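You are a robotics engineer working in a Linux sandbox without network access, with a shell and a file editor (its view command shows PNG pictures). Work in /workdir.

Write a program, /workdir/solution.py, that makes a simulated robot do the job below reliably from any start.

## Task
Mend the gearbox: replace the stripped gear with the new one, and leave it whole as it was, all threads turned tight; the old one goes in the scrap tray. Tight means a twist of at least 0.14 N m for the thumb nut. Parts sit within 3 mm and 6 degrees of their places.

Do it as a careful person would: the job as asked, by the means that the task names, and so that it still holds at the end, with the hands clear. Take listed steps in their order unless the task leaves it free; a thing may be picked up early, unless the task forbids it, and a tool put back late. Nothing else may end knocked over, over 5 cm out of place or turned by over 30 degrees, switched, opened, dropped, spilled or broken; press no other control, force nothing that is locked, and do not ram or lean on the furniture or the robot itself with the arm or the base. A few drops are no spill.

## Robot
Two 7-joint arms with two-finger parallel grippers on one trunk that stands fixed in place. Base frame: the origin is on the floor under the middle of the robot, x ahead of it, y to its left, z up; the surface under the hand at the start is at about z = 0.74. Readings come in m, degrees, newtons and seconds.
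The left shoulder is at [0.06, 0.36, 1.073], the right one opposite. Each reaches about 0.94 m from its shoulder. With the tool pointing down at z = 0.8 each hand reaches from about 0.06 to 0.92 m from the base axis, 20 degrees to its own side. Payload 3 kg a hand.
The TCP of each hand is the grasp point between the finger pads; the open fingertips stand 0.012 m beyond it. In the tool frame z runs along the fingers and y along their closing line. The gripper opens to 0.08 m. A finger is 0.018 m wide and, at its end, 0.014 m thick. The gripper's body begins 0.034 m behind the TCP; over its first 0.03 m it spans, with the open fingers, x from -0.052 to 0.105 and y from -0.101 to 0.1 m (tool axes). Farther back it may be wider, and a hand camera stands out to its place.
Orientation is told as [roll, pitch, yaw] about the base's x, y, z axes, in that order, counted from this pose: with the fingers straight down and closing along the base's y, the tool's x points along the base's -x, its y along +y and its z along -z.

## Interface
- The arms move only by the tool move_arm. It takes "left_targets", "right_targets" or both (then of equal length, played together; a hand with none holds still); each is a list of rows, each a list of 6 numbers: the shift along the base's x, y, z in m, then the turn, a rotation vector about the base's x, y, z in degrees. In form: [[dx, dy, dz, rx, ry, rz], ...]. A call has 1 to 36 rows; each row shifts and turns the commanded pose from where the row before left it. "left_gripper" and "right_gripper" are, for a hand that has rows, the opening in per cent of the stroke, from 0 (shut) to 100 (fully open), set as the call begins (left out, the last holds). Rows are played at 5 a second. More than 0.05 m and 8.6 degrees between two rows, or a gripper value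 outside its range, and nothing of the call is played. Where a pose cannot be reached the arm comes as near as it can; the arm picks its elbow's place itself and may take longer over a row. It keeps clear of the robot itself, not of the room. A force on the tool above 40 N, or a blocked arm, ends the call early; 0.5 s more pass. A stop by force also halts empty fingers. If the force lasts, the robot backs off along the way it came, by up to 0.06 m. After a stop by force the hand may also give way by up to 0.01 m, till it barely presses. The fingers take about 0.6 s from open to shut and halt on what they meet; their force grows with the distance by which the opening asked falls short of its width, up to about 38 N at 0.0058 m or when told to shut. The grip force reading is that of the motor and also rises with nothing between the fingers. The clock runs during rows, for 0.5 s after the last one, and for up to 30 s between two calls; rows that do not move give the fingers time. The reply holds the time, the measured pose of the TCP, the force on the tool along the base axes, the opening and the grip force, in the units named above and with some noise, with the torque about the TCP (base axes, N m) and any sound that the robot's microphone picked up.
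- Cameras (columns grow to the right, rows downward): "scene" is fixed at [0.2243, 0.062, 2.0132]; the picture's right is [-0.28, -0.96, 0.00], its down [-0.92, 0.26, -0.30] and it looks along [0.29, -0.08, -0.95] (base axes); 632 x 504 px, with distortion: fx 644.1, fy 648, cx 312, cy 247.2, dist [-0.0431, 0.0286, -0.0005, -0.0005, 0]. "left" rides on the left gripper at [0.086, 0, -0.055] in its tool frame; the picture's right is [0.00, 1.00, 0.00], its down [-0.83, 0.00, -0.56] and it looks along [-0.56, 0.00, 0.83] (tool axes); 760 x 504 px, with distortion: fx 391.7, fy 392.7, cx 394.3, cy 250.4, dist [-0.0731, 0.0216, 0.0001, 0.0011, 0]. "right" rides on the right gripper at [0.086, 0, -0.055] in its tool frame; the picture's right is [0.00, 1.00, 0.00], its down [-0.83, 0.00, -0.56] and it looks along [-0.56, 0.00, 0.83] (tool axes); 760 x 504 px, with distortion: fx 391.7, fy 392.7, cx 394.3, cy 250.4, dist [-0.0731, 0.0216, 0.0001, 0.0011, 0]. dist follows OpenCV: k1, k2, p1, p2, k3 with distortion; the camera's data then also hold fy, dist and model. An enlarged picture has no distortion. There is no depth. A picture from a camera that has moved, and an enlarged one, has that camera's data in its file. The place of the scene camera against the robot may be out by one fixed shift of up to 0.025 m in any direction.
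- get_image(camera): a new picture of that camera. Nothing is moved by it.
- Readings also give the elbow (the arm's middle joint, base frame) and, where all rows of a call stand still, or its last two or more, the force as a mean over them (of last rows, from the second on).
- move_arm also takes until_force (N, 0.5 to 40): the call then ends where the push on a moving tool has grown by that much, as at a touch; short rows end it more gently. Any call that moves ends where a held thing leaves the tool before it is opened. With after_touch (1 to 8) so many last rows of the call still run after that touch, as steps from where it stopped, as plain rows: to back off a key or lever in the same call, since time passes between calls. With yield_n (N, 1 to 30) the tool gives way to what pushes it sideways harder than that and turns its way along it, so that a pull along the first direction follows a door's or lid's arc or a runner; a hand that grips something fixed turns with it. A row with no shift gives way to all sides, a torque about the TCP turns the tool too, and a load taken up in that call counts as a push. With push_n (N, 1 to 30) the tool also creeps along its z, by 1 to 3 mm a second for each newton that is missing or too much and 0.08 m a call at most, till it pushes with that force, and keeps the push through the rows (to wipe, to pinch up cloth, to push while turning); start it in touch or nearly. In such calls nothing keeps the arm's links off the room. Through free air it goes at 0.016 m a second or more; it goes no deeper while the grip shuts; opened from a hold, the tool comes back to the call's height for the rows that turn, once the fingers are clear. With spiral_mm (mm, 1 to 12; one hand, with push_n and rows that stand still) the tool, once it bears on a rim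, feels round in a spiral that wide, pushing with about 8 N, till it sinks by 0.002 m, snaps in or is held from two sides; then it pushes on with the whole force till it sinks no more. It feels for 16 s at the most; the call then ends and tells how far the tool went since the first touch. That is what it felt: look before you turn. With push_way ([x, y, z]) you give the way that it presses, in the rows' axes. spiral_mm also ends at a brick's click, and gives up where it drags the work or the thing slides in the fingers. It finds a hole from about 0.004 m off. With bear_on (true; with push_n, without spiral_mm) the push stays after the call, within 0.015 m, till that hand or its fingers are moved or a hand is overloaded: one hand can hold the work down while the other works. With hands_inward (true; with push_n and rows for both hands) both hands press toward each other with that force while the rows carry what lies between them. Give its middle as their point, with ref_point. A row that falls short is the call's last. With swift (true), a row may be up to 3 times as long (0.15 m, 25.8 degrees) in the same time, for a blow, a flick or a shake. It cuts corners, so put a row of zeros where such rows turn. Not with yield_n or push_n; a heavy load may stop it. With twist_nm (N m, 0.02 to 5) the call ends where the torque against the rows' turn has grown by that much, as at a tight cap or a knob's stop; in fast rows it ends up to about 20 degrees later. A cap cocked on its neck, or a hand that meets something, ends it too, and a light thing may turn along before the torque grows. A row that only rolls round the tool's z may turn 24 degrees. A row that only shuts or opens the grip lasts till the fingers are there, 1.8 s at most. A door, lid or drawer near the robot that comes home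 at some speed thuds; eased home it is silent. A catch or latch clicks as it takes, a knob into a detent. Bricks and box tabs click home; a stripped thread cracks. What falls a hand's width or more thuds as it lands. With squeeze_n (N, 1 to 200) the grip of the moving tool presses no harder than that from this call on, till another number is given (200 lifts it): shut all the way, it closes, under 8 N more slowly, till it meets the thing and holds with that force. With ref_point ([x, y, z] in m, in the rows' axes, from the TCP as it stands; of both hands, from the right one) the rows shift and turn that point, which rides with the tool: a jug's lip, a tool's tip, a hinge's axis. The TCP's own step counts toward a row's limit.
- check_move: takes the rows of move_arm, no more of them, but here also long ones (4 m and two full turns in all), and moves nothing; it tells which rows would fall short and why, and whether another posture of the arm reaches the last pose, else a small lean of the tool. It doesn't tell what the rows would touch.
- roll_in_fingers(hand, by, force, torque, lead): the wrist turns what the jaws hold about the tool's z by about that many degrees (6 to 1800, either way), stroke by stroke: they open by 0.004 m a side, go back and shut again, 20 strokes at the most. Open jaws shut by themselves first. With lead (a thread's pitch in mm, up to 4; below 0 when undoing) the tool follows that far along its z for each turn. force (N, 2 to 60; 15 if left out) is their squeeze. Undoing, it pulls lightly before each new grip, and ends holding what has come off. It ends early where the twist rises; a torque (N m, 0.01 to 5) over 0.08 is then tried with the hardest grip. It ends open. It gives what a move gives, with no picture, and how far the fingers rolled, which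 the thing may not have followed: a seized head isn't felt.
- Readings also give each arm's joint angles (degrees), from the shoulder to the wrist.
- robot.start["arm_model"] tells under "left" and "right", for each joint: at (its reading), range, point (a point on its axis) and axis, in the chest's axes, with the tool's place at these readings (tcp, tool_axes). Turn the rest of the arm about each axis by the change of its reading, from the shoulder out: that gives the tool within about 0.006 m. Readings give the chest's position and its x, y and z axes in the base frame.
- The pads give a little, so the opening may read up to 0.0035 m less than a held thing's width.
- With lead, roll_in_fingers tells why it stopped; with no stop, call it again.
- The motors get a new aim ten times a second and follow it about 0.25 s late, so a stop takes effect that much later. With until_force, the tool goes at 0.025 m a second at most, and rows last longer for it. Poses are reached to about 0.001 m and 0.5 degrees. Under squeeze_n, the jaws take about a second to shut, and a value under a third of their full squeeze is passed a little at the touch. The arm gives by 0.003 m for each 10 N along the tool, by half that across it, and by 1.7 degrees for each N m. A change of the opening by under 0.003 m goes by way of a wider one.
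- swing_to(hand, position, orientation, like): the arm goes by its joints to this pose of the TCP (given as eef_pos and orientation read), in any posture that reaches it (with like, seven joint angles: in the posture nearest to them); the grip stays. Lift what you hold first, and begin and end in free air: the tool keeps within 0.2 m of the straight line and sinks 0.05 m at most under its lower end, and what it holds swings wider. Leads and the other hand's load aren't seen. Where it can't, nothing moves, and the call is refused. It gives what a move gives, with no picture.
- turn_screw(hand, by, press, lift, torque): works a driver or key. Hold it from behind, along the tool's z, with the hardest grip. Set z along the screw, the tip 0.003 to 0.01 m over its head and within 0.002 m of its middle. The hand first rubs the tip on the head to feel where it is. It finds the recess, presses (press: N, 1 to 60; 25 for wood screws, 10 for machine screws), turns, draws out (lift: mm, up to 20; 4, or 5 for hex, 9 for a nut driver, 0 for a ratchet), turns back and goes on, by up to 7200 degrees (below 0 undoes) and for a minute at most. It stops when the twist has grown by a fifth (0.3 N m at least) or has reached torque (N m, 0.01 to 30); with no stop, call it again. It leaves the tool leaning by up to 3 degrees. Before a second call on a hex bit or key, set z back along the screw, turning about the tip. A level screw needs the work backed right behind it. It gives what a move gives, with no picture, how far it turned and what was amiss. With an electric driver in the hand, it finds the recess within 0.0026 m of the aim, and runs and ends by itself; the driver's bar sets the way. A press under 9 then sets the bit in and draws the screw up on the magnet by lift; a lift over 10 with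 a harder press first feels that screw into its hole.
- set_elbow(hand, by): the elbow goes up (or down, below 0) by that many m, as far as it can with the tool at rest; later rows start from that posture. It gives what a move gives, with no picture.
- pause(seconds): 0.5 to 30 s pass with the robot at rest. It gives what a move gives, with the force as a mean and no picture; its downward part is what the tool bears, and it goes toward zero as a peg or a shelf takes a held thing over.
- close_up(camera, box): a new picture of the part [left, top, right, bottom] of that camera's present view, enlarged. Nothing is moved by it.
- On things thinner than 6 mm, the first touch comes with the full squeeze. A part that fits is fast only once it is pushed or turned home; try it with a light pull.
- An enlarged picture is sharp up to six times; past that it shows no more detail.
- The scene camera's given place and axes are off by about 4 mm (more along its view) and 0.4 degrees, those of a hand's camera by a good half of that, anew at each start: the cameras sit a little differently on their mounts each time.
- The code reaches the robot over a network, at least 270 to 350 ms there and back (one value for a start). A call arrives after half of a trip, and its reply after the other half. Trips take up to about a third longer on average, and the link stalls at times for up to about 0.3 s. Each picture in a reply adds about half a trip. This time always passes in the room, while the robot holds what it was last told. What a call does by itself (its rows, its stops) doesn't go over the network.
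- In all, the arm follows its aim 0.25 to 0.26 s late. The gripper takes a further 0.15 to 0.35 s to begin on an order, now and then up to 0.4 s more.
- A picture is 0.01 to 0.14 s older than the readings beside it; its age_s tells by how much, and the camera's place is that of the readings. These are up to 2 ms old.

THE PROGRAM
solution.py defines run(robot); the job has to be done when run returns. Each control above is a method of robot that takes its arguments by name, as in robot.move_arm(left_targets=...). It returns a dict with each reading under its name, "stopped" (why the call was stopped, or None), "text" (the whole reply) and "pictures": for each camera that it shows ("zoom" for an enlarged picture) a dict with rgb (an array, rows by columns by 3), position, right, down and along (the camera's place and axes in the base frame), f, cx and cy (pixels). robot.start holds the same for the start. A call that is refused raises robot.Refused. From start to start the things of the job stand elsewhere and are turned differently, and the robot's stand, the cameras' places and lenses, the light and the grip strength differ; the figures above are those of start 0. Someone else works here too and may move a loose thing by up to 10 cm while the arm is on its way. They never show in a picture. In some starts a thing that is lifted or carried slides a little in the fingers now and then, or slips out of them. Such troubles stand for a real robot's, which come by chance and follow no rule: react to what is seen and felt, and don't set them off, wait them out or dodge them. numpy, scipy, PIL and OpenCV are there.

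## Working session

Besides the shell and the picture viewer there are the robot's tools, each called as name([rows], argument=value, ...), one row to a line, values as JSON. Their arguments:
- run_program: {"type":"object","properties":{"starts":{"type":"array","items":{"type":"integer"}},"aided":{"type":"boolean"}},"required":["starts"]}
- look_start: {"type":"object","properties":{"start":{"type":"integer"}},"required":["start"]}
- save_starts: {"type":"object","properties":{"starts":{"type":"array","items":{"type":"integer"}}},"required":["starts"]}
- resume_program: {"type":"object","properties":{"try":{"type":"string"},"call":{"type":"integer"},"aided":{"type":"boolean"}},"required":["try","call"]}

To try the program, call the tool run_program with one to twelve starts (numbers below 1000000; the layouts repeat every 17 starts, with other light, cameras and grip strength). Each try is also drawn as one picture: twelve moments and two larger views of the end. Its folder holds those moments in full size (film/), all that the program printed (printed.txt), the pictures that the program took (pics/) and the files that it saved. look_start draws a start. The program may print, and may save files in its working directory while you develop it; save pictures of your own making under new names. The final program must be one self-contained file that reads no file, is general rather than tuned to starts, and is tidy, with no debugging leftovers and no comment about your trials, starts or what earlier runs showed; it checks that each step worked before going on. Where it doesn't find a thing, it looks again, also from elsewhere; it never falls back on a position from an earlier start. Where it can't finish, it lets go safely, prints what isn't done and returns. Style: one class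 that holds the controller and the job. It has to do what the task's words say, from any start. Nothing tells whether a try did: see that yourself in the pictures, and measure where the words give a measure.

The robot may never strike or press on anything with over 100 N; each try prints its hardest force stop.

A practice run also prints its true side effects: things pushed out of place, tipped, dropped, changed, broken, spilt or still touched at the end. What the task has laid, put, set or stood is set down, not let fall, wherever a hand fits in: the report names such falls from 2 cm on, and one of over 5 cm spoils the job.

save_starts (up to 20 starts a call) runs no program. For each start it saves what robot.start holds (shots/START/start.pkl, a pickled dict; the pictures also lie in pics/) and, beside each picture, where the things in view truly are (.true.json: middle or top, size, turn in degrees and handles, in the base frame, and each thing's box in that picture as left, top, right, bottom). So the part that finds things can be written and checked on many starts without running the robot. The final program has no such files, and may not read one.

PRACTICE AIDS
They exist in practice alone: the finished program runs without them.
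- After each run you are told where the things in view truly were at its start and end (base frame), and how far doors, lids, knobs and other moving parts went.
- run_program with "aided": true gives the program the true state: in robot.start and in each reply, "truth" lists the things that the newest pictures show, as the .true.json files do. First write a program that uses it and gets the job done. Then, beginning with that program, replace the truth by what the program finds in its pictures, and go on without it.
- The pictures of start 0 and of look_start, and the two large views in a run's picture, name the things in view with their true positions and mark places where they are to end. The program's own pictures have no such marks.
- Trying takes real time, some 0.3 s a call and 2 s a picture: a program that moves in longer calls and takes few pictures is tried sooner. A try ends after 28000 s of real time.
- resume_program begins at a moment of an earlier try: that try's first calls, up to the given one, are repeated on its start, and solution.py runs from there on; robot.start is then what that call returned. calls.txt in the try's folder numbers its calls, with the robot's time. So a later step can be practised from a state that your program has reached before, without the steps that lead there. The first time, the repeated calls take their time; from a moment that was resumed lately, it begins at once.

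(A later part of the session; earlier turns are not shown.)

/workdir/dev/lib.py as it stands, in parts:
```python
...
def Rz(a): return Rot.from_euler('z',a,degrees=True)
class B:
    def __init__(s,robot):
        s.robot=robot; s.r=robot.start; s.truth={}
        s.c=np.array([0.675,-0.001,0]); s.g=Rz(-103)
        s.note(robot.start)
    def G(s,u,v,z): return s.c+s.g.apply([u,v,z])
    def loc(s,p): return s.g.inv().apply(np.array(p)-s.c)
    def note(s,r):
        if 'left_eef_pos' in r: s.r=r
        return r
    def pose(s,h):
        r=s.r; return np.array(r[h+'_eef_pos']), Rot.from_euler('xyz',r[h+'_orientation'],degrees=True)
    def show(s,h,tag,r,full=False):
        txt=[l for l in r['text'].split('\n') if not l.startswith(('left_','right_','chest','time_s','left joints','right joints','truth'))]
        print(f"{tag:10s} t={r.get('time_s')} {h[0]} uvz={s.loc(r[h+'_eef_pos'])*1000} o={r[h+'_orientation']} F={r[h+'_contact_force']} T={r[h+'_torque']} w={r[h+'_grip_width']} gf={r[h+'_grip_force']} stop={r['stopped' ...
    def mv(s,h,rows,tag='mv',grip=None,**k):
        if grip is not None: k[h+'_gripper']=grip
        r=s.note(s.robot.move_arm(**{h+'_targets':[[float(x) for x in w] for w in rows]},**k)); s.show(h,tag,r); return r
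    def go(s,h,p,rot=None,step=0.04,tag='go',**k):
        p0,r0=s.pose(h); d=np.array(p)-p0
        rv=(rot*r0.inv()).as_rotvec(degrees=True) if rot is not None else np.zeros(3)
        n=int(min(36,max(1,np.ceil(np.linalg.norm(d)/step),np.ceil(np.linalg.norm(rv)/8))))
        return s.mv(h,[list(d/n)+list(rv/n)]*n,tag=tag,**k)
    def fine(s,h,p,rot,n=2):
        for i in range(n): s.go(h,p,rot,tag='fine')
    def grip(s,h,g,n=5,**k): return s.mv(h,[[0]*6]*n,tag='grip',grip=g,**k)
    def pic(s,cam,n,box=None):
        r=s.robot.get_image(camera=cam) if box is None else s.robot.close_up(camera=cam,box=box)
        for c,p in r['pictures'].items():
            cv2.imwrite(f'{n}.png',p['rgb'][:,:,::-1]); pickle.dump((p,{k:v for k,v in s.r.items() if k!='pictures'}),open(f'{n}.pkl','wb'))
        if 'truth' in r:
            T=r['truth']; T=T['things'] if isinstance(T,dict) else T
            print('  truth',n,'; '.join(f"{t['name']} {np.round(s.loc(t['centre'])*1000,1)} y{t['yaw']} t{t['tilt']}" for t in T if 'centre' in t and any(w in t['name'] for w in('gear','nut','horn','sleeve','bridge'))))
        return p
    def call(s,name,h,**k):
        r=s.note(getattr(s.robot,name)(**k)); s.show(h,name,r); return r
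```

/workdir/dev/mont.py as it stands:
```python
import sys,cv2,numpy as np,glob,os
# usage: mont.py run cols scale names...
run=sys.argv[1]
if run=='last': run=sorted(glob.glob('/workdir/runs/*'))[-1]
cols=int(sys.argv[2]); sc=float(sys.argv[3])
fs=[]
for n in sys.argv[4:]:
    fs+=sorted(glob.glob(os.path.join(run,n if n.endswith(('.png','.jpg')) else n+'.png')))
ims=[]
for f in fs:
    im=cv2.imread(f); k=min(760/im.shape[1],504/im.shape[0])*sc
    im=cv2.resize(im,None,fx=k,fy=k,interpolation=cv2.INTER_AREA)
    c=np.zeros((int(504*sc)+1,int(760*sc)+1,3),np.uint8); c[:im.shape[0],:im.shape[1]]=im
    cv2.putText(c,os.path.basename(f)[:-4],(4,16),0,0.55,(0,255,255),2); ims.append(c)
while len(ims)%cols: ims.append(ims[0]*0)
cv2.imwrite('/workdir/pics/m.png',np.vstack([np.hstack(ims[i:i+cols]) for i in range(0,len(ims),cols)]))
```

View /workdir/pics/m.png

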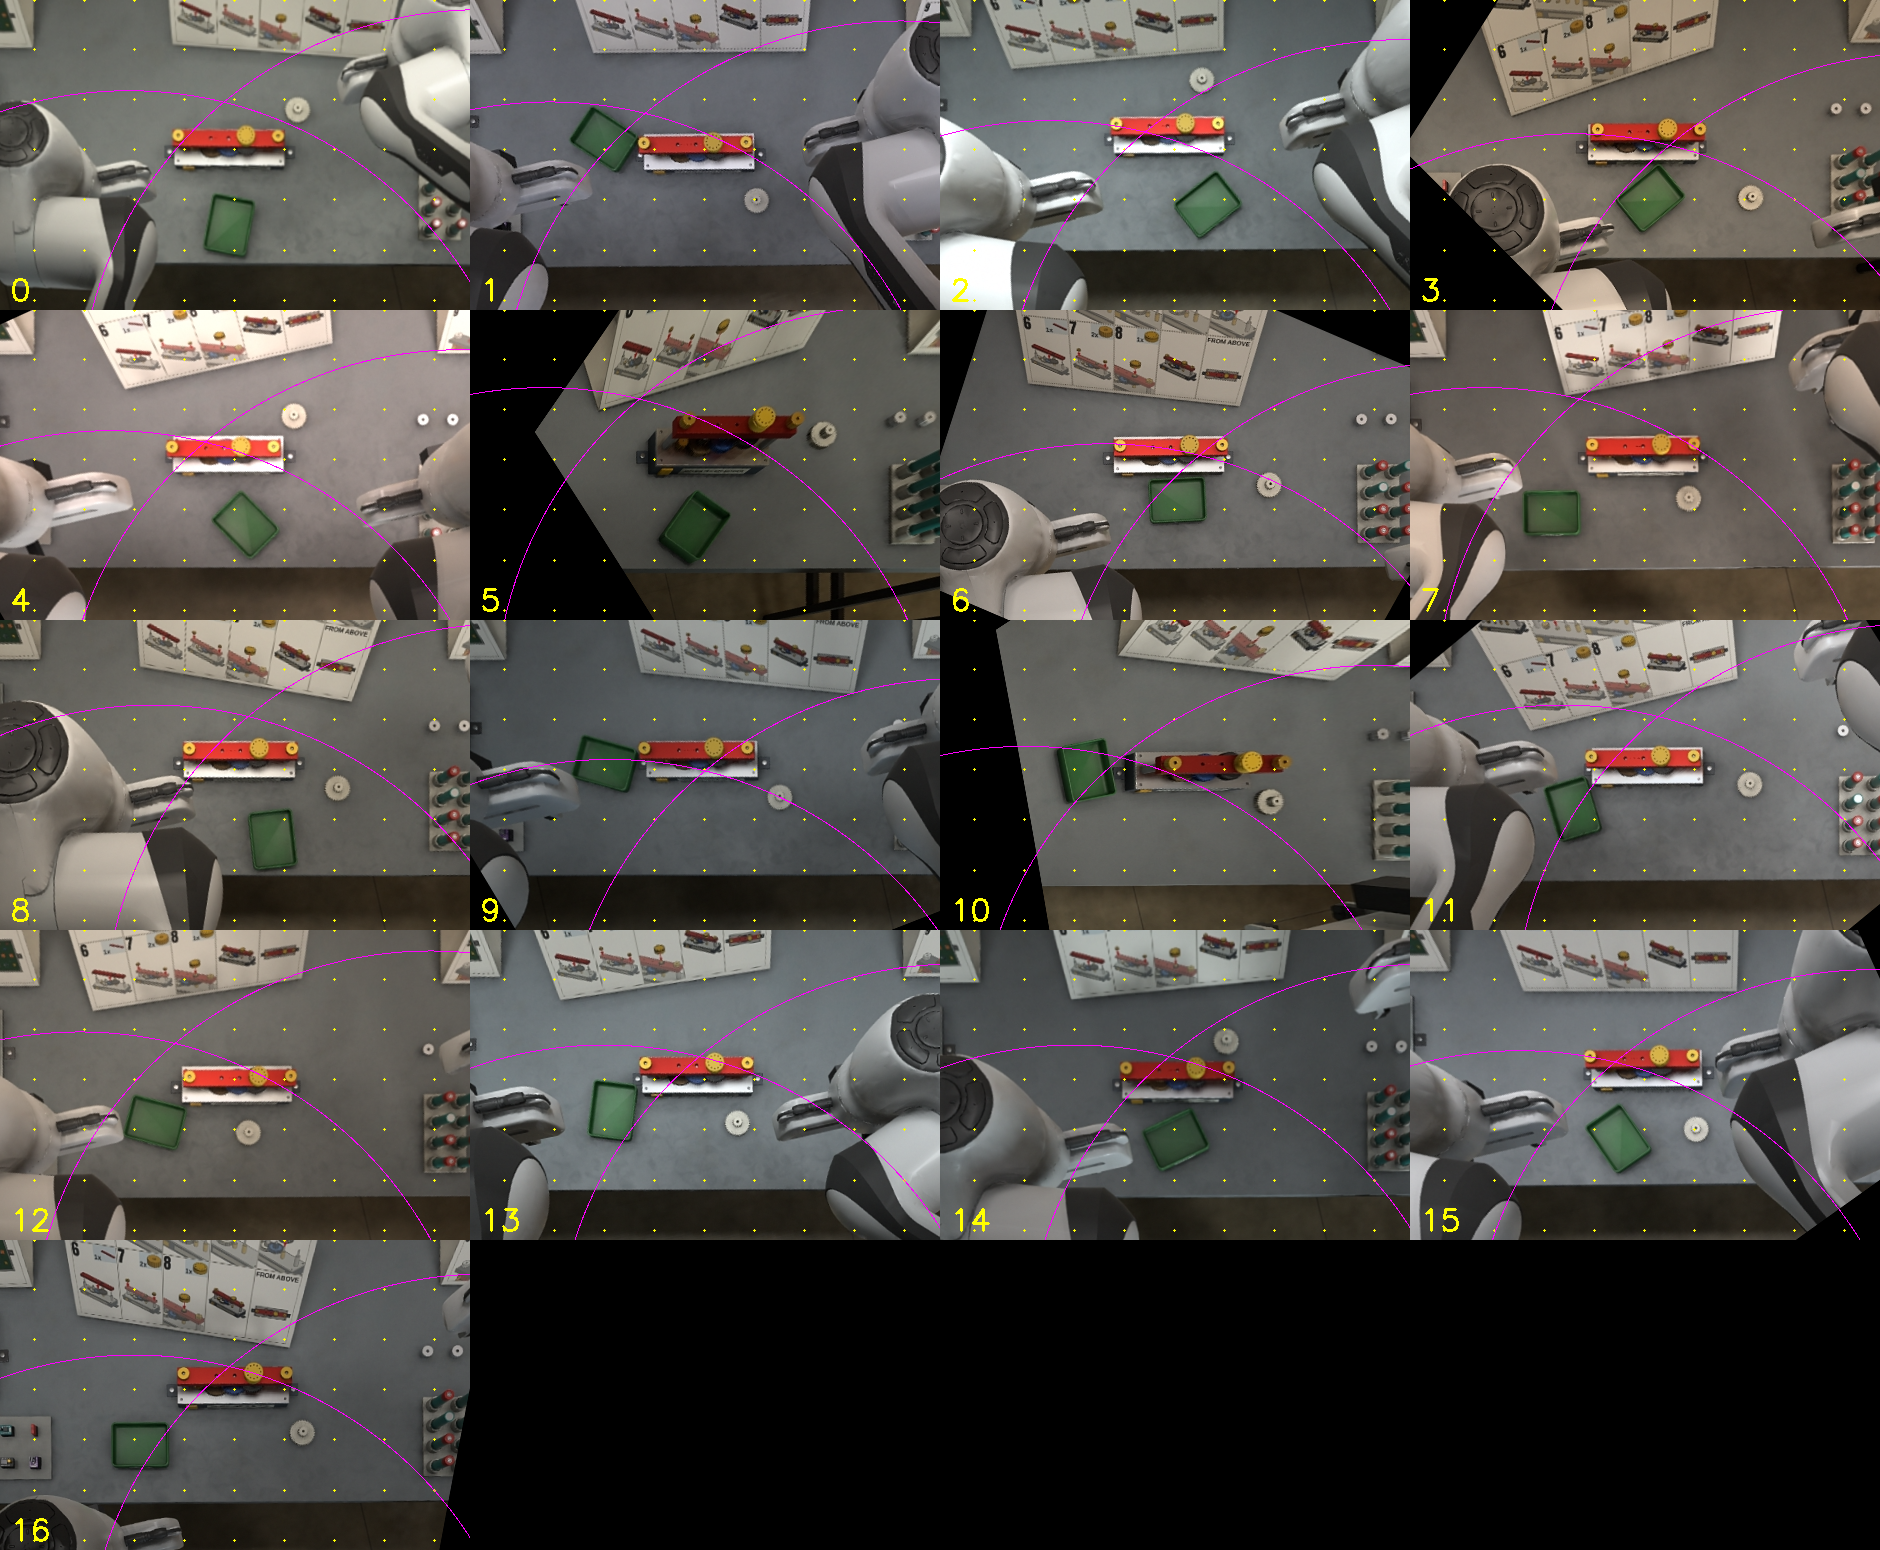

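```bash
cd /workdir; cat > dev/e.py <<'EOF'
def lay(b,h,u,v,z,R,g):
    p,_=b.pose(h); q=b.G(u,v,p[2])
    b.go(h,q,R); b.go(h,b.G(u,v,z+.012),R)
    b.mv(h,[[0,0,-.002,0,0,0]]*10,until_force=2.5,tag='touch')
    b.grip(h,g,n=4); b.mv(h,[[0,0,.03,0,0,0]]*2)
def run(robot):
    b=B(robot); h='right'; R=Rz(77)
    for hh,sy,RR in (('right',-.36,Rz(77)),('left',.36,Rz(-103))):
      for z in (.752,.79,.83,.88,.95):
        p0,r0=b.pose(hh); a=np.radians(27)*-np.sign(sy); e=np.array([np.cos(a),np.sin(a),0])
        p=np.array([.06,sy,z])+.74*e
        rows=[list(p-p0)+list((RR*r0.inv()).as_rotvec(degrees=True))]+[list(e*.005)+[0,0,0]]*30
        r=robot.check_move(**{hh+'_targets':[[float(x) for x in w] for w in rows]}); print(hh,z,{k:v for k,v in r.items() if k not in('text','pictures','truth')} if z<.76 else '',r['text'][:400])
    lay(b,h,.12,-.09,.7505,R,65)
    b.pic(h,'horn')
    b.go(h,b.G(.12,-.09,.89),R)
    b.go(h,b.G(.092,0,.89),R,grip=45)
    b.go(h,b.G(.092,0,.85),R)
    b.fine(h,b.G(.092,0,.83),R,2)
    b.pic(h,'n0')
    for i in range(3):
        r=b.call('roll_in_fingers',h,hand=h,by=-1080,force=30,lead=-1.0,torque=0.5)
        print({k:v for k,v in r.items() if k not in('text','pictures','truth') and not k.startswith(('left','right'))})
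        b.pic(h,f'n{i+1}')
        if r['right_grip_width']<0.024: break
    b.mv(h,[[0,0,.01,0,0,0]]*3,until_force=8)
    b.pic(h,'n9')
EOF
cat dev/lib.py dev/e.py > solution.py
```

```text
(no output)
```

resume_program(try="003_start0", call=39, aided=true)

```text
start 0: the program ran to its end; ended at 254 s after 30 calls; force stops 1, the hardest at 40 N; side effects: pan nut1 is still touched; picture: runs/004_start0/film.png
truly, at the start (base frame, m): new gear middle [0.725, -0.149, 0.749], turned 80.0 degrees; blue gear middle [0.675, -0.001, 0.792], turned -103.0 degrees; output gear middle [0.668, -0.033, 0.81], turned -103.0 degrees; red bridge middle [0.675, -0.001, 0.81], turned -103.0 degrees; thumb nut middle [0.695, 0.089, 0.822], turned -103.0 degrees; thumb nut middle [0.655, -0.091, 0.822], turned -103.0 degrees; round horn middle [0.668, -0.033, 0.826], turned -103.0 degrees; stripped gear middle [0.682, 0.031, 0.781], turned -103.0 degrees; scrap tray top [0.531, 0.032, 0.744], turned 157.0 degrees; lithium cell middle [0.555, -0.375, 0.778], turned -103.0 degrees; lithium cell middle [0.516, -0.366, 0.778], turned -103.0 degrees; lithium cell middle [0.477, -0.357, 0.778], turned -103.0 degrees; lithium cell middle [0.544, -0.421, 0.778], turned -103.0 degrees; silver thumb nut middle [0.66, -0.387, 0.746], turned -103.0 degrees; lithium cell middle [0.438, -0.348, 0.778], turned -103.0 degrees; lithium cell middle [0.466, -0.404, 0.778], turned -103.0 degrees
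truly, at the end (base frame, m): new gear middle [0.725, -0.149, 0.749], turned 80.0 degrees; blue gear middle [0.675, -0.001, 0.792], turned -103.0 degrees; output gear middle [0.667, -0.033, 0.81], turned -103.0 degrees; red bridge middle [0.675, -0.001, 0.81], turned -103.0 degrees; thumb nut middle [0.695, 0.089, 0.822], turned -103.0 degrees; thumb nut middle [0.653, -0.092, 0.862], turned 67.0 degrees; round horn middle [0.56, -0.098, 0.746], turned -103.0 degrees; stripped gear middle [0.682, 0.031, 0.781], turned -103.0 degrees; scrap tray top [0.531, 0.032, 0.744], turned 157.0 degrees; scrap tray middle [0.531, 0.032, 0.751], turned 157.0 degrees; gearbox leaflet middle [0.938, -0.164, 0.873], turned -107.0 degrees; lithium cell middle [0.555, -0.375, 0.778], turned -103.0 degrees; lithium cell middle [0.516, -0.366, 0.778], turned -103.0 degrees; silver thumb nut middle [0.66, -0.387, 0.746], turned -103.0 degrees; lithium cell middle [0.477, -0.357, 0.778], turned -103.0 degrees; lithium cell middle [0.438, -0.348, 0.778], turned -103.0 degrees
.0 t0; silver thumb nut [379.5  72.2 746. ] y-103.0 t0
roll_in_fingers t=205.3 r uvz=[ 91.6977   0.2335 835.2   ] o=[0.8, 0.1, -112.7] F=[-0.2, -0.3, 0.1] T=[-0.02, 0.02, 0.02] w=0.0335 gf=0.1 stop=None ['stops so far: 1, the hardest at 40 N', 'fingers rolled: -900.0', 'strokes: 6']
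{'stopped': None, 'time_s': 205.3, 'chest position': [0.0001, 0.0, 1.073], 'chest axes': [[1.0, 0.0, 0.0], [0.0, 1.0, 0.0], [0.0, 0.0, 1.0]], 'stops so far': '1, the hardest at 40 N', 'fingers rolled': -900.0, 'strokes': 6}
  truth n2 new gear [133.  82. 749.] y80.0 t0; blue gear [  0.   0. 792.] y-103.0 t0; output gear [ 33.   -0.6 810. ] y-103.0 t0; red bridge [  0.   0. 810.] y-103.0 t0; thumb nut [-92.2  -0.8 822. ] y-103.0 t0; thumb nut [ 92.2   0.8 826. ] y-112.0 t0; round horn [120.4 -90.2 746. ] y-103.0 t0; stripped gear [-32.8  -0.4 781. ] y-103.0 t0; gearbox leaflet [ 99.7 292.9 873. ] y-107.0 t0; silver thumb nut [379.5  72.2 746. ] y-103.0 t0
roll_in_fingers t=250.7 r uvz=[ 92.0649   0.4209 841.6   ] o=[0.6, 0.1, -112.8] F=[0.4, 0.2, -0.6] T=[0.03, -0.01, -0.02] w=0.0202 gf=29.7 stop=it has come off its thread and is still held ['stops so far: 1, the hardest at 40 N', 'fingers rolled: -540.0', 'strokes: 4', 'stopped: it has come off its thread and is still held']
{'stopped': 'it has come off its thread and is still held', 'time_s': 250.7, 'chest position': [0.0001, 0.0, 1.073], 'chest axes': [[1.0, 0.0, 0.0], [0.0, 1.0, 0.0], [0.0, 0.0, 1.0]], 'stops so far': '1, the hardest at 40 N', 'fingers rolled': -540.0, 'strokes': 4}
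  truth n3 new gear [133.  82. 749.] y80.0 t0; blue gear [  0.   0. 792.] y-103.0 t0; output gear [ 33.   -0.6 810. ] y-103.0 t0; red bridge [  0.   0. 810.] y-103.0 t0; thumb nut [-92.2  -0.8 822. ] y-103.0 t0; thumb nut [ 92.2   0.8 832. ] y67.0 t2; round horn [120.4 -90.2 746. ] y-103.0 t0; stripped gear [-32.8  -0.4 781. ] y-103.0 t0; gearbox leaflet [ 99.7 292.9 873. ] y-107.0 t0
mv         t=253.2 r uvz=[ 93.1819  -0.8607 871.    ] o=[0.6, 0.1, -112.8] F=[-0.2, 0.3, -0.7] T=[0.02, -0.02, 0.0] w=0.0202 gf=29.2 stop=None ['stops so far: 1, the hardest at 40 N']
  truth n9 new gear [133.  82. 749.] y80.0 t0; blue gear [  0.   0. 792.] y-103.0 t0; output gear [ 33.   -0.6 810. ] y-103.0 t0; red bridge [  0.   0. 810.] y-103.0 t0; thumb nut [-92.2  -0.8 822. ] y-103.0 t0; thumb nut [ 93.6  -1.  862. ] y67.0 t2; round horn [120.4 -90.2 746. ] y-103.0 t0; stripped gear [-32.8  -0.4 781. ] y-103.0 t0; gearbox leaflet [ 99.7 292.9 873. ] y-107.0 t0
```

```bash
cd /workdir; d=$(ls -d runs/* | tail -1); echo $d; cat $d/printed.txt | cut -c1-900
```

```text
runs/004_start0
right 0.752 {'stopped': None, 'right hand would fall short': 'row 13, 14, 15, 16, 17, 18, 19, 20, 21, 22, 23, 24, 25, 26, 27, 28, 29, 30, 31 (row 13: the arm is stretched; short by 0.004 m and 0.0 degrees; no clear posture reaches the last pose from here)'} right hand would fall short: row 13, 14, 15, 16, 17, 18, 19, 20, 21, 22, 23, 24, 25, 26, 27, 28, 29, 30, 31 (row 13: the arm is stretched; short by 0.004 m and 0.0 degrees; no clear posture reaches the last pose from here)
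right 0.79  right hand would fall short: row 14, 15, 16, 17, 18, 19, 20, 21, 22, 23, 24, 25, 26, 27, 28, 29, 30, 31 (row 14: the arm is stretched; short by 0.003 m and 0.0 degrees; no clear posture reaches the last pose from here)
right 0.83  right hand would fall short: row 15, 16, 17, 18, 19, 20, 21, 22, 23, 24, 25, 26, 27, 28, 29, 30, 31 (row 15: the arm is stretched; short by 0.005 m and 0.0 degrees; no clear posture reaches the last pose from here)
right 0.88  right hand would fall short: row 15, 16, 17, 18, 19, 20, 21, 22, 23, 24, 25, 26, 27, 28, 29, 30, 31 (row 15: the arm is stretched; short by 0.004 m and 0.0 degrees; no clear posture reaches the last pose from here)
right 0.95  right hand would fall short: row 14, 15, 16, 17, 18, 19, 20, 21, 22, 23, 24, 25, 26, 27, 28, 29, 30, 31 (row 14: the arm is stretched; short by 0.005 m and 0.0 degrees; no clear posture reaches the last pose from here)
left 0.752 {'stopped': None, 'left hand would fall short': 'row 1, 2, 3, 4, 5, 6, 7, 8, 9, 10, 11, 12, 13, 14, 15, 16, 17, 18, 19, 20, 21, 22, 23, 24, 25, 26, 27, 28, 29, 30, 31 (row 1: the arm would meet the other arm; short by 0.069 m and 13.0 degrees; no clear posture reaches the last pose from here)'} left hand would fall short: row 1, 2, 3, 4, 5, 6, 7, 8, 9, 10, 11, 12, 13, 14, 15, 16, 17, 18, 19, 20, 21, 22, 23, 24, 25, 26, 27, 28, 29, 30, 31 (row 1: the arm would meet the other arm; short by 0.069 m and 13.0 degrees; no clear posture reaches the last pose from here)
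left 0.79  left hand would fall short: row 1, 2, 3, 4, 5, 6, 7, 8, 9, 10, 11, 12, 13, 14, 15, 16, 17, 18, 19, 20, 21, 22, 23, 24, 25, 26, 27, 28, 29, 30, 31 (row 1: the arm would meet the other arm; short by 0.053 m and 11.0 degrees; no clear posture reaches the last pose from here)
left 0.83  left hand would fall short: row 1, 2, 3, 4, 5, 6, 7, 8, 9, 10, 11, 12, 13, 14, 15, 16, 17, 18, 19, 20, 21, 22, 23, 24, 25, 26, 27, 28, 29, 30, 31 (row 1: the arm would meet the other arm; short by 0.043 m and 9.0 degrees; no clear posture reaches the last pose from here)
left 0.88  left hand would fall short: row 1, 2, 3, 4, 5, 6, 7, 8, 9, 10, 11, 12, 13, 14, 15, 16, 17, 18, 19, 20, 21, 22, 23, 24, 25, 26, 27, 28, 29, 30, 31 (row 1: the arm would meet the other arm; short by 0.041 m and 9.0 degrees; no clear posture reaches the last pose from here)
left 0.95  left hand would fall short: row 1, 2, 3, 4, 5, 6, 7, 8, 9, 10, 11, 12, 13, 14, 15, 16, 17, 18, 19, 20, 21, 22, 23, 24, 25, 26, 27, 28, 29, 30, 31 (row 1: the arm would meet the other arm; short by 0.059 m and 14.0 degrees; no clear posture reaches the last pose from here)
go         t=52.1 r uvz=[120.6006 -90.2848 875.7   ] o=[0.3, -0.2, 76.6] F=[-0.2, 0.4, 0.1] T=[0.01, 0.0, 0.0] w=0.0331 gf=29.6 stop=None []
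go         t=53.6 r uvz=[118.4268 -88.4261 792.5   ] o=[0.1, 0.3, 76.5] F=[0.0, -0.1, 1.0] T=[-0.01, 0.0, 0.0] w=0.0331 gf=30.2 stop=stopped in row 3 (right hand): the force on the tool passed its limit at 40 N (the readings are from after the stop); the commanded pose is now the measured one ['stops so far: 1, the hardest at 40 N', 'stopped in row 3 (right hand): the force on the tool passed its limit at 40 N (the readings are from after the stop); the commanded pose is now the measured one']
touch      t=54.8 r uvz=[118.4268 -88.4261 792.5   ] o=[0.0, 0.2, 77.0] F=[-0.8, -0.6, 0.9] T=[0.01, -0.07, -0.02] w=0.0331 gf=29.9 stop=stopped in row 2 (right hand): the force on the tool changed by as much as was asked; the commanded pose now lies on the row's line, as far along as the tool got ['stops so far: 1, the hardest at 40 N', "stopped in row 2 (right hand): the force on the tool changed by as much as was asked; the commanded pose now lies on the row's line, as far along as the tool got"]
grip       t=56.8 r uvz=[118.4043 -88.3287 792.5   ] o=[0.0, 0.2, 77.0] F=[-0.3, -0.1, 0.1] T=[0.01, 0.01, 0.04] w=0.0524 gf=0.1 stop=None ['stops so far: 1, the hardest at 40 N']
mv         t=58.0 r uvz=[118.3595 -89.468  851.2   ] o=[0.0, 0.2, 77.0] F=[0.7, 0.7, -0.7] T=[0.01, -0.01, -0.02] w=0.0524 gf=0.0 stop=None ['stops so far: 1, the hardest at 40 N']
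  truth horn new gear [133.  82. 749.] y80.0 t0; blue gear [  0.   0. 792.] y-103.0 t0; output gear [ 33.   -0.6 810. ] y-103.0 t0; red bridge [  0.   0. 810.] y-103.0 t0; thumb nut [-92.2  -0.8 822. ] y-103.0 t0; thumb nut [ 92.2   0.8 822. ] y-89.0 t0; round horn [120.4 -90.2 746. ] y-103.0 t0; stripped gear [-32.8  -0.4 781. ] y-103.0 t0
go         t=59.5 r uvz=[119.1915 -90.4048 891.5   ] o=[0.0, 0.2, 77.0] F=[0.9, -0.3, -0.1] T=[-0.05, 0.01, 0.01] w=0.0524 gf=0.0 stop=None ['stops so far: 1, the hardest at 40 N']
go         t=60.9 r uvz=[ 94.8081   1.8752 890.3   ] o=[0.4, -0.1, 77.0] F=[-0.8, 0.4, 0.3] T=[-0.01, -0.03, -0.01] w=0.0361 gf=0.1 stop=None ['stops so far: 1, the hardest at 40 N']
go         t=62.1 r uvz=[ 90.2211   0.4057 848.9   ] o=[-0.2, 0.0, 77.0] F=[-0.6, 0.2, 0.3] T=[0.06, -0.04, -0.01] w=0.0361 gf=0.0 stop=None ['stops so far: 1, the hardest at 40 N']
fine       t=63.0 r uvz=[ 90.7682   1.1478 830.7   ] o=[-0.3, 0.0, 77.1] F=[0.4, 0.5, 0.2] T=[-0.02, -0.01, 0.03] w=0.0361 gf=0.1 stop=None ['stops so far: 1, the hardest at 40 N']
fine       t=64.0 r uvz=[ 92.7096  -0.1487 829.1   ] o=[0.3, -0.1, 77.0] F=[-0.5, -0.5, -0.2] T=[-0.01, 0.0, -0.03] w=0.0361 gf=0.2 stop=None ['stops so far: 1, the hardest at 40 N']
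  truth n0 new gear [133.  82. 749.] y80.0 t0; blue gear [  0.   0. 792.] y-103.0 t0; output gear [ 33.   -0.6 810. ] y-103.0 t0; red bridge [  0.   0. 810.] y-103.0 t0; thumb nut [-92.2  -0.8 822. ] y-103.0 t0; thumb nut [ 92.2   0.8 822. ] y-89.0 t0; round horn [120.4 -90.2 746. ] y-103.0 t0; stripped gear [-32.8  -0.4 781. ] y-103.0 t0; gearbox leaflet [ 99.7 292.9 873. ] y-107.0 t0
roll_in_fingers t=131.0 r uvz=[ 93.0319   0.2336 832.6   ] o=[0.3, -0.3, -112.7] F=[-0.7, -0.8, -0.3] T=[-0.01, 0.0, 0.0] w=0.0338 gf=0.0 stop=None ['stops so far: 1, the hardest at 40 N', 'fingers rolled: -890.0', 'strokes: 6']
{'stopped': None, 'time_s': 131.0, 'chest position': [0.0001, 0.0, 1.073], 'chest axes': [[1.0, 0.0, 0.0], [0.0, 1.0, 0.0], [0.0, 0.0, 1.0]], 'stops so far': '1, the hardest at 40 N', 'fingers rolled': -890.0, 'strokes': 6}
  truth n1 new gear [133.  82. 749.] y80.0 t0; blue gear [  0.   0. 792.] y-103.0 t0; output gear [ 33.   -0.6 810. ] y-103.0 t0; red bridge [  0.   0. 810.] y-103.0 t0; thumb nut [-92.2  -0.8 822. ] y-103.0 t0; thumb nut [ 92.2   0.8 824. ] y77.0 t0; round horn [120.4 -90.2 746. ] y-103.0 t0; stripped gear [-32.8  -0.4 781. ] y-103.0 t0; gearbox leaflet [ 99.7 292.9 873. ] y-107.0 t0; silver thumb nut [379.5  72.2 746. ] y-103.0 t0
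roll_in_fingers t=205.3 r uvz=[ 91.6977   0.2335 835.2   ] o=[0.8, 0.1, -112.7] F=[-0.2, -0.3, 0.1] T=[-0.02, 0.02, 0.02] w=0.0335 gf=0.1 stop=None ['stops so far: 1, the hardest at 40 N', 'fingers rolled: -900.0', 'strokes: 6']
{'stopped': None, 'time_s': 205.3, 'chest position': [0.0001, 0.0, 1.073], 'chest axes': [[1.0, 0.0, 0.0], [0.0, 1.0, 0.0], [0.0, 0.0, 1.0]], 'stops so far': '1, the hardest at 40 N', 'fingers rolled': -900.0, 'strokes': 6}
  truth n2 new gear [133.  82. 749.] y80.0 t0; blue gear [  0.   0. 792.] y-103.0 t0; output gear [ 33.   -0.6 810. ] y-103.0 t0; red bridge [  0.   0. 810.] y-103.0 t0; thumb nut [-92.2  -0.8 822. ] y-103.0 t0; thumb nut [ 92.2   0.8 826. ] y-112.0 t0; round horn [120.4 -90.2 746. ] y-103.0 t0; stripped gear [-32.8  -0.4 781. ] y-103.0 t0; gearbox leaflet [ 99.7 292.9 873. ] y-107.0 t0; silver thumb nut [379.5  72.2 746. ] y-103.0 t0
roll_in_fingers t=250.7 r uvz=[ 92.0649   0.4209 841.6   ] o=[0.6, 0.1, -112.8] F=[0.4, 0.2, -0.6] T=[0.03, -0.01, -0.02] w=0.0202 gf=29.7 stop=it has come off its thread and is still held ['stops so far: 1, the hardest at 40 N', 'fingers rolled: -540.0', 'strokes: 4', 'stopped: it has come off its thread and is still held']
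{'stopped': 'it has come off its thread and is still held', 'time_s': 250.7, 'chest position': [0.0001, 0.0, 1.073], 'chest axes': [[1.0, 0.0, 0.0], [0.0, 1.0, 0.0], [0.0, 0.0, 1.0]], 'stops so far': '1, the hardest at 40 N', 'fingers rolled': -540.0, 'strokes': 4}
  truth n3 new gear [133.  82. 749.] y80.0 t0; blue gear [  0.   0. 792.] y-103.0 t0; output gear [ 33.   -0.6 810. ] y-103.0 t0; red bridge [  0.   0. 810.] y-103.0 t0; thumb nut [-92.2  -0.8 822. ] y-103.0 t0; thumb nut [ 92.2   0.8 832. ] y67.0 t2; round horn [120.4 -90.2 746. ] y-103.0 t0; stripped gear [-32.8  -0.4 781. ] y-103.0 t0; gearbox leaflet [ 99.7 292.9 873. ] y-107.0 t0
mv         t=253.2 r uvz=[ 93.1819  -0.8607 871.    ] o=[0.6, 0.1, -112.8] F=[-0.2, 0.3, -0.7] T=[0.02, -0.02, 0.0] w=0.0202 gf=29.2 stop=None ['stops so far: 1, the hardest at 40 N']
  truth n9 new gear [133.  82. 749.] y80.0 t0; blue gear [  0.   0. 792.] y-103.0 t0; output gear [ 33.   -0.6 810. ] y-103.0 t0; red bridge [  0.   0. 810.] y-103.0 t0; thumb nut [-92.2  -0.8 822. ] y-103.0 t0; thumb nut [ 93.6  -1.  862. ] y67.0 t2; round horn [120.4 -90.2 746. ] y-103.0 t0; stripped gear [-32.8  -0.4 781. ] y-103.0 t0; gearbox leaflet [ 99.7 292.9 873. ] y-107.0 t0
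```

```bash
cd /workdir; python3 dev/mont.py last 2 1 horn n0 n3 n9; tail -5 runs/004_start0/calls.txt; ls -la --time-style=full-iso runs/004_start0 | head -30
```

```text
65 205.6 s get_image
66 250.7 s roll_in_fingers
67 251.0 s get_image
68 253.2 s move_arm
69 253.4 s get_image
total 10620
drwxr-xr-x 4 agent agent    4096 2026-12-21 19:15:54.146939272 +0000 .
drwxr-xr-x 5 agent agent    4096 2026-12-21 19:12:32.018932306 +0000 ..
-rw-r--r-- 1 agent agent    1351 1970-01-01 00:00:00.000000000 +0000 calls.txt
drwxr-xr-x 2 agent agent    4096 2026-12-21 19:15:54.130939271 +0000 film
-rw-r--r-- 1 agent agent 1214604 1970-01-01 00:00:00.000000000 +0000 film.png
-rw-r--r-- 1 agent agent 1153653 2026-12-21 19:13:14.809150907 +0000 horn.pkl
-rw-r--r-- 1 agent agent  405266 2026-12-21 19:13:14.806933780 +0000 horn.png
-rw-r--r-- 1 agent agent 1153656 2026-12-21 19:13:18.838933919 +0000 n0.pkl
-rw-r--r-- 1 agent agent  444329 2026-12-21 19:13:18.834933919 +0000 n0.png
-rw-r--r-- 1 agent agent 1153767 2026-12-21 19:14:17.882236112 +0000 n1.pkl
-rw-r--r-- 1 agent agent  448893 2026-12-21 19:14:17.878935954 +0000 n1.png
-rw-r--r-- 1 agent agent 1153761 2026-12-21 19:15:05.178588106 +0000 n2.pkl
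-rw-r--r-- 1 agent agent  450620 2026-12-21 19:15:05.174937584 +0000 n2.png
-rw-r--r-- 1 agent agent 1153691 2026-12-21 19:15:33.738473145 +0000 n3.pkl
-rw-r--r-- 1 agent agent  465778 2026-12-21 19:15:33.734938568 +0000 n3.png
-rw-r--r-- 1 agent agent 1153662 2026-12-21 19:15:37.114233022 +0000 n9.pkl
-rw-r--r-- 1 agent agent  463893 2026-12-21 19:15:37.110938685 +0000 n9.png
drwxr-xr-x 2 agent agent    4096 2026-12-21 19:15:37.047888734 +0000 pics
-rw-r--r-- 1 agent agent    9594 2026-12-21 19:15:37.114938685 +0000 printed.txt
-rw-r--r-- 1 agent agent    3888 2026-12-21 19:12:32.024559244 +0000 solution.py
```

View /workdir/pics/m.png

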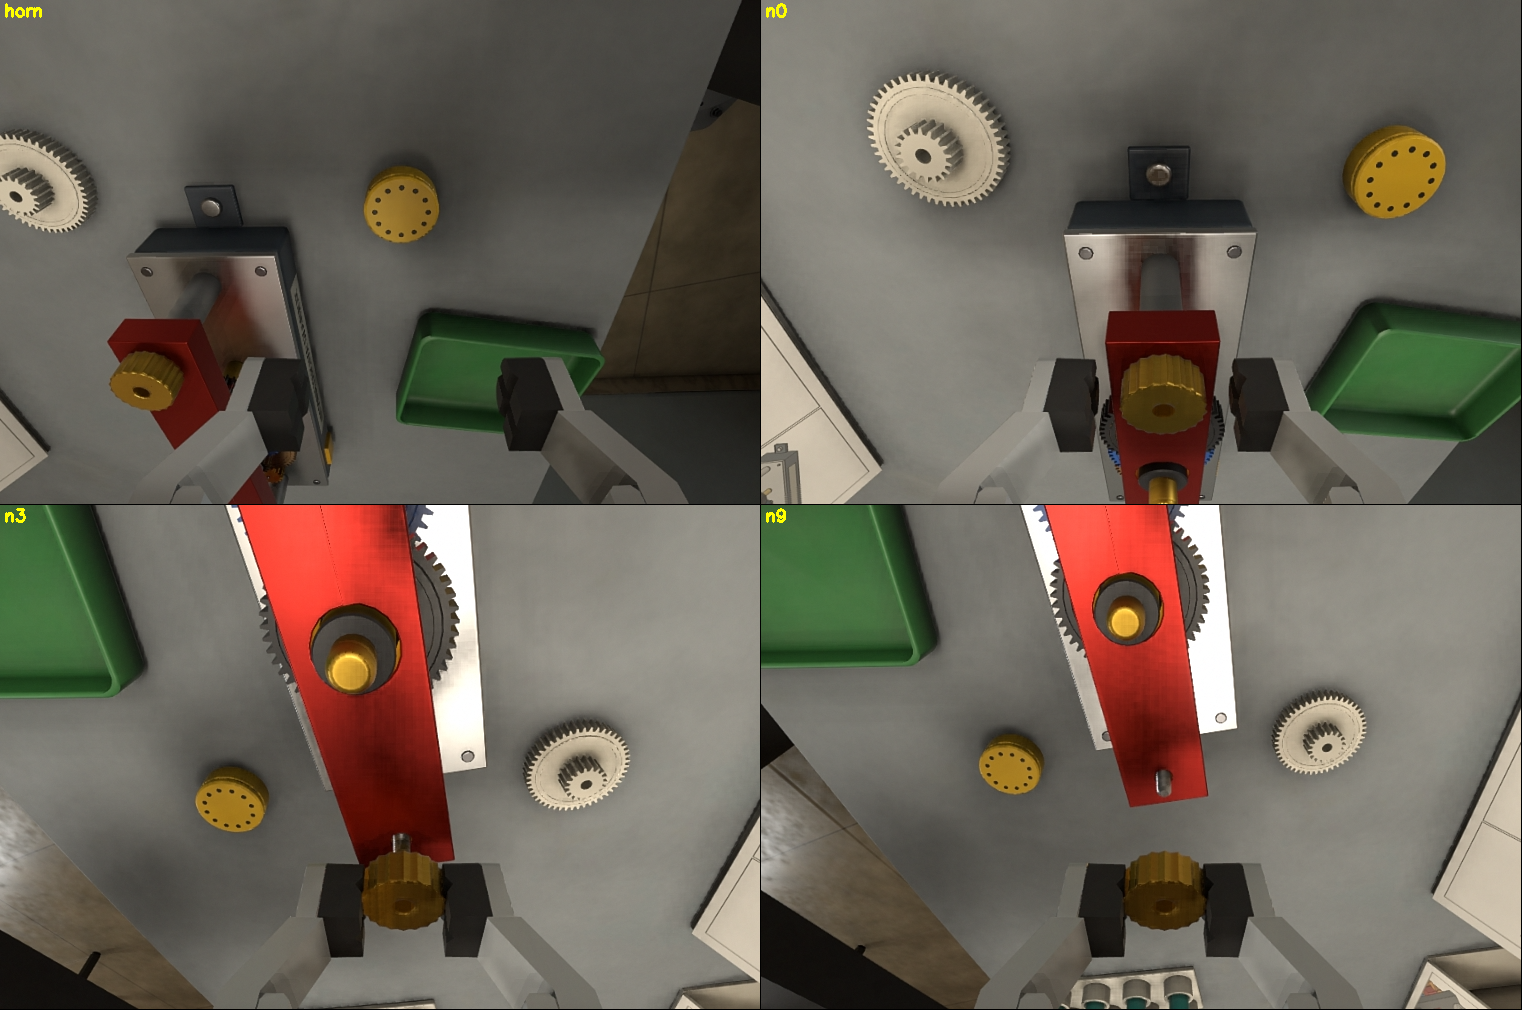

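```bash
cd /workdir; python3 - <<'EOF'
s=open('dev/lib.py').read()
s=s.replace("'right joints','truth'))]","'right joints','truth','stops so','stopped'))]").replace("stop={r['stopped']}\",txt)","j7={r[h+'_joint angles'][6]} {str(r['stopped'] or '')[:110]}\",*txt)")
s=s.replace("uvz={s.loc(r[h+'_eef_pos'])*1000}","uvz={np.round(s.loc(r[h+'_eef_pos'])*1000,1)}")
s=s.replace("if 'centre' in t and any(w in t['name'] for w in('gear','nut','horn','sleeve','bridge'))","if 'centre' in t and any(w in t['name'] for w in s.watch) and 'silver' not in t['name'] and 'leaf' not in t['name']")
s=s.replace("class B:","class B:\n    watch=('gear','nut','horn','sleeve','bridge')")
s+='''
    def roll(s,h,deg,dz=0,step=24,**k):
        n=int(np.ceil(abs(deg)/step)); return s.mv(h,[[0,0,dz/n,0,0,deg/n]]*n,tag='roll',**k)
    def lay(s,h,u,v,z,R,g):
        p,_=s.pose(h); q=s.G(u,v,p[2])
        s.go(h,q,R); s.go(h,s.G(u,v,z+.025),R)
        s.mv(h,[[0,0,-.002,0,0,0]]*20,until_force=2.5,tag='touch')
        s.grip(h,g,n=2); s.mv(h,[[0,0,.03,0,0,0]]*2)
'''
open('dev/lib.py','w').write(s)
EOF
cat > dev/e.py <<'EOF'
def run(robot):
    b=B(robot); h='right'; R=Rz(77); b.watch=('nut',)
    b.roll(h,-170)
    b.lay(h,.2,-.09,.748,R,45); b.pic(h,'nutlaid')
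    b.go(h,b.G(.3,-.09,.95),R)
    h='left'; L=Rz(-103)
    b.go(h,b.G(-.092,0,.90),L,grip=42)
    b.go(h,b.G(-.092,0,.85),L)
    b.fine(h,b.G(-.092,0,.8295),L,2)
    j=b.r['left_joint angles'][6]
    b.roll(h,-190-j)
    for i in range(10):
        b.grip(h,0,n=1,squeeze_n=30)
        b.roll(h,288,dz=.0008*.8)
        r=b.mv(h,[[0,0,.002,0,0,0]]+[[0]*6]*3,tag='pull')
        b.pic(h,f'u{i}')
        if r['left_contact_force'][2]>-2 and i>3:
            r=b.mv(h,[[0,0,.002,0,0,0]]+[[0]*6]*3,tag='pull')
            if r['left_contact_force'][2]>-2: break
            b.mv(h,[[0,0,-.002,0,0,0]])
        b.mv(h,[[0,0,-.002,0,0,0]])
        b.grip(h,42,n=1)
        b.roll(h,-288)
    b.mv(h,[[0,0,.01,0,0,0]]*3,until_force=8)
    b.pic(h,'n9')
EOF
cat dev/lib.py dev/e.py > solution.py
```

```text
(no output)
```

resume_program(try="004_start0", call=69, aided=true)

```text
start 0: the program ran to its end; ended at 393 s after 78 calls; force stops 2, the hardest at 40 N; side effects: pan nut0 is still touched; picture: runs/005_start0/film.png
truly, at the start (base frame, m): new gear middle [0.725, -0.149, 0.749], turned 80.0 degrees; blue gear middle [0.675, -0.001, 0.792], turned -103.0 degrees; output gear middle [0.668, -0.033, 0.81], turned -103.0 degrees; red bridge middle [0.675, -0.001, 0.81], turned -103.0 degrees; thumb nut middle [0.695, 0.089, 0.822], turned -103.0 degrees; thumb nut middle [0.655, -0.091, 0.822], turned -103.0 degrees; round horn middle [0.668, -0.033, 0.826], turned -103.0 degrees; stripped gear middle [0.682, 0.031, 0.781], turned -103.0 degrees; scrap tray top [0.531, 0.032, 0.744], turned 157.0 degrees; lithium cell middle [0.555, -0.375, 0.778], turned -103.0 degrees; lithium cell middle [0.516, -0.366, 0.778], turned -103.0 degrees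; lithium cell middle [0.477, -0.357, 0.778], turned -103.0 degrees; lithium cell middle [0.544, -0.421, 0.778], turned -103.0 degrees; silver thumb nut middle [0.66, -0.387, 0.746], turned -103.0 degrees; lithium cell middle [0.438, -0.348, 0.778], turned -103.0 degrees; lithium cell middle [0.466, -0.404, 0.778], turned -103.0 degrees
truly, at the end (base frame, m): new gear middle [0.725, -0.149, 0.749], turned 80.0 degrees; blue gear middle [0.675, -0.001, 0.792], turned -103.0 degrees; output gear middle [0.667, -0.033, 0.81], turned -103.0 degrees; red bridge middle [0.675, -0.001, 0.81], turned -103.0 degrees; thumb nut middle [0.696, 0.09, 0.862], turned 34.0 degrees; thumb nut middle [0.543, -0.177, 0.746], turned -103.0 degrees; round horn middle [0.562, -0.098, 0.746], turned -105.0 degrees; stripped gear middle [0.682, 0.031, 0.781], turned -103.0 degrees; scrap tray top [0.531, 0.032, 0.744], turned 157.0 degrees; lithium cell middle [0.516, -0.366, 0.778], turned -103.0 degrees; lithium cell middle [0.477, -0.357, 0.778], turned -103.0 degrees; lithium cell middle [0.555, -0.375, 0.778], turned -103.0 degrees; lithium cell middle [0.438, -0.348, 0.778], turned -103.0 degrees; scrap tray middle [0.531, 0.032, 0.751], turned 157.0 degrees; cell holder middle [0.491, -0.385, 0.751], turned -103.0 degrees; silver thumb nut middle [0.66, -0.387, 0.746], turned -103.0 degrees
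1 
roll       t=360.4 l uvz=[-91.9  -0.6 835.8] o=[0.3, -0.1, 69.4] F=[-7.6, 0.4, -3.5] T=[0.03, -0.09, 0.0] w=0.0204 gf=29.1 j7=82.3 
pull       t=361.9 l uvz=[-91.9  -0.6 835.8] o=[0.4, -0.1, 69.4] F=[-3.9, 1.1, -7.7] T=[-0.04, 0.0, -0.03] w=0.0204 gf=29.3 j7=82.3 
  truth u6 thumb nut [-92.2  -0.8 826. ] y178.0 t0; thumb nut [201.2 -89.  746. ] y-103.0 t0
mv         t=363.4 l uvz=[-91.9  -0.6 835.8] o=[0.4, -0.1, 69.4] F=[-6.1, 2.1, -3.4] T=[-0.02, 0.0, -0.01] w=0.0204 gf=29.3 j7=82.3 
grip       t=365.2 l uvz=[-91.9  -0.5 835.9] o=[0.4, -0.1, 69.5] F=[0.1, -0.6, -0.6] T=[0.01, -0.01, -0.01] w=0.0333 gf=0.1 j7=82.4 
roll       t=368.4 l uvz=[-92.1   0.1 837.6] o=[0.0, -0.1, 140.2] F=[0.4, 0.6, -0.3] T=[0.0, -0.02, 0.0] w=0.0333 gf=0.0 j7=-178.8 
grip       t=370.2 l uvz=[-91.8  -0.2 837.5] o=[0.2, -0.2, 140.7] F=[-3.7, -0.9, 0.5] T=[0.0, 0.05, 0.02] w=0.0205 gf=29.9 j7=-178.5 
roll       t=373.4 l uvz=[-91.7  -0.5 838.2] o=[0.0, 0.0, 69.3] F=[-4.3, -2.4, 1.3] T=[-0.02, 0.03, 0.0] w=0.0205 gf=29.8 j7=82.2 
pull       t=375.0 l uvz=[-91.7  -0.5 838.2] o=[0.1, 0.0, 69.3] F=[-4.1, -2.7, -3.0] T=[-0.02, -0.01, 0.02] w=0.0205 gf=29.6 j7=82.2 
  truth u7 thumb nut [-92.2  -0.8 826. ] y106.0 t0; thumb nut [201.2 -89.  746. ] y-103.0 t0
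mv         t=376.5 l uvz=[-91.7  -0.5 838.2] o=[0.1, 0.0, 69.3] F=[-5.2, -2.5, 0.4] T=[-0.05, 0.02, 0.03] w=0.0205 gf=30.1 j7=82.2 
grip       t=378.3 l uvz=[-91.8  -0.5 838.2] o=[0.1, 0.0, 69.5] F=[-0.1, -0.1, 0.4] T=[0.01, -0.03, 0.04] w=0.0336 gf=0.0 j7=82.5 
roll       t=381.5 l uvz=[-92.3   1.1 838. ] o=[0.0, -0.1, 140.5] F=[0.1, -0.7, -0.4] T=[0.09, 0.0, 0.01] w=0.0336 gf=0.0 j7=-178.4 
grip       t=383.2 l uvz=[-91.5   0.5 837.4] o=[-0.1, -0.1, 140.7] F=[0.3, -2.4, -0.1] T=[-0.01, -0.02, 0.06] w=0.0202 gf=29.9 j7=-178.1 
roll       t=386.4 l uvz=[-92.    0.5 841.2] o=[0.1, -0.1, 69.0] F=[-1.9, -0.9, 2.1] T=[-0.01, 0.06, 0.02] w=0.0202 gf=29.5 j7=82.2 
pull       t=388.0 l uvz=[-91.2   0.5 841.2] o=[0.1, -0.1, 68.9] F=[1.2, -0.6, 0.1] T=[0.01, -0.06, 0.03] w=0.0202 gf=29.2 j7=82.2 
  truth u8 thumb nut [-92.4   0.2 830. ] y34.0 t0; thumb nut [201.2 -89.  746. ] y-103.0 t0
pull       t=390.1 l uvz=[-91.2   0.9 842.7] o=[0.1, -0.1, 68.9] F=[-0.6, 0.0, -0.1] T=[0.01, -0.03, 0.01] w=0.0202 gf=29.4 j7=82.2 
mv         t=392.1 l uvz=[-92.4   0.1 873.1] o=[0.1, -0.2, 68.9] F=[0.5, -0.3, -0.5] T=[-0.04, 0.0, -0.01] w=0.0202 gf=29.8 j7=82.7 
  truth n9 thumb nut [-93.4  -0.  862. ] y34.0 t0; thumb nut [201.2 -89.  746. ] y-103.0 t0
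```

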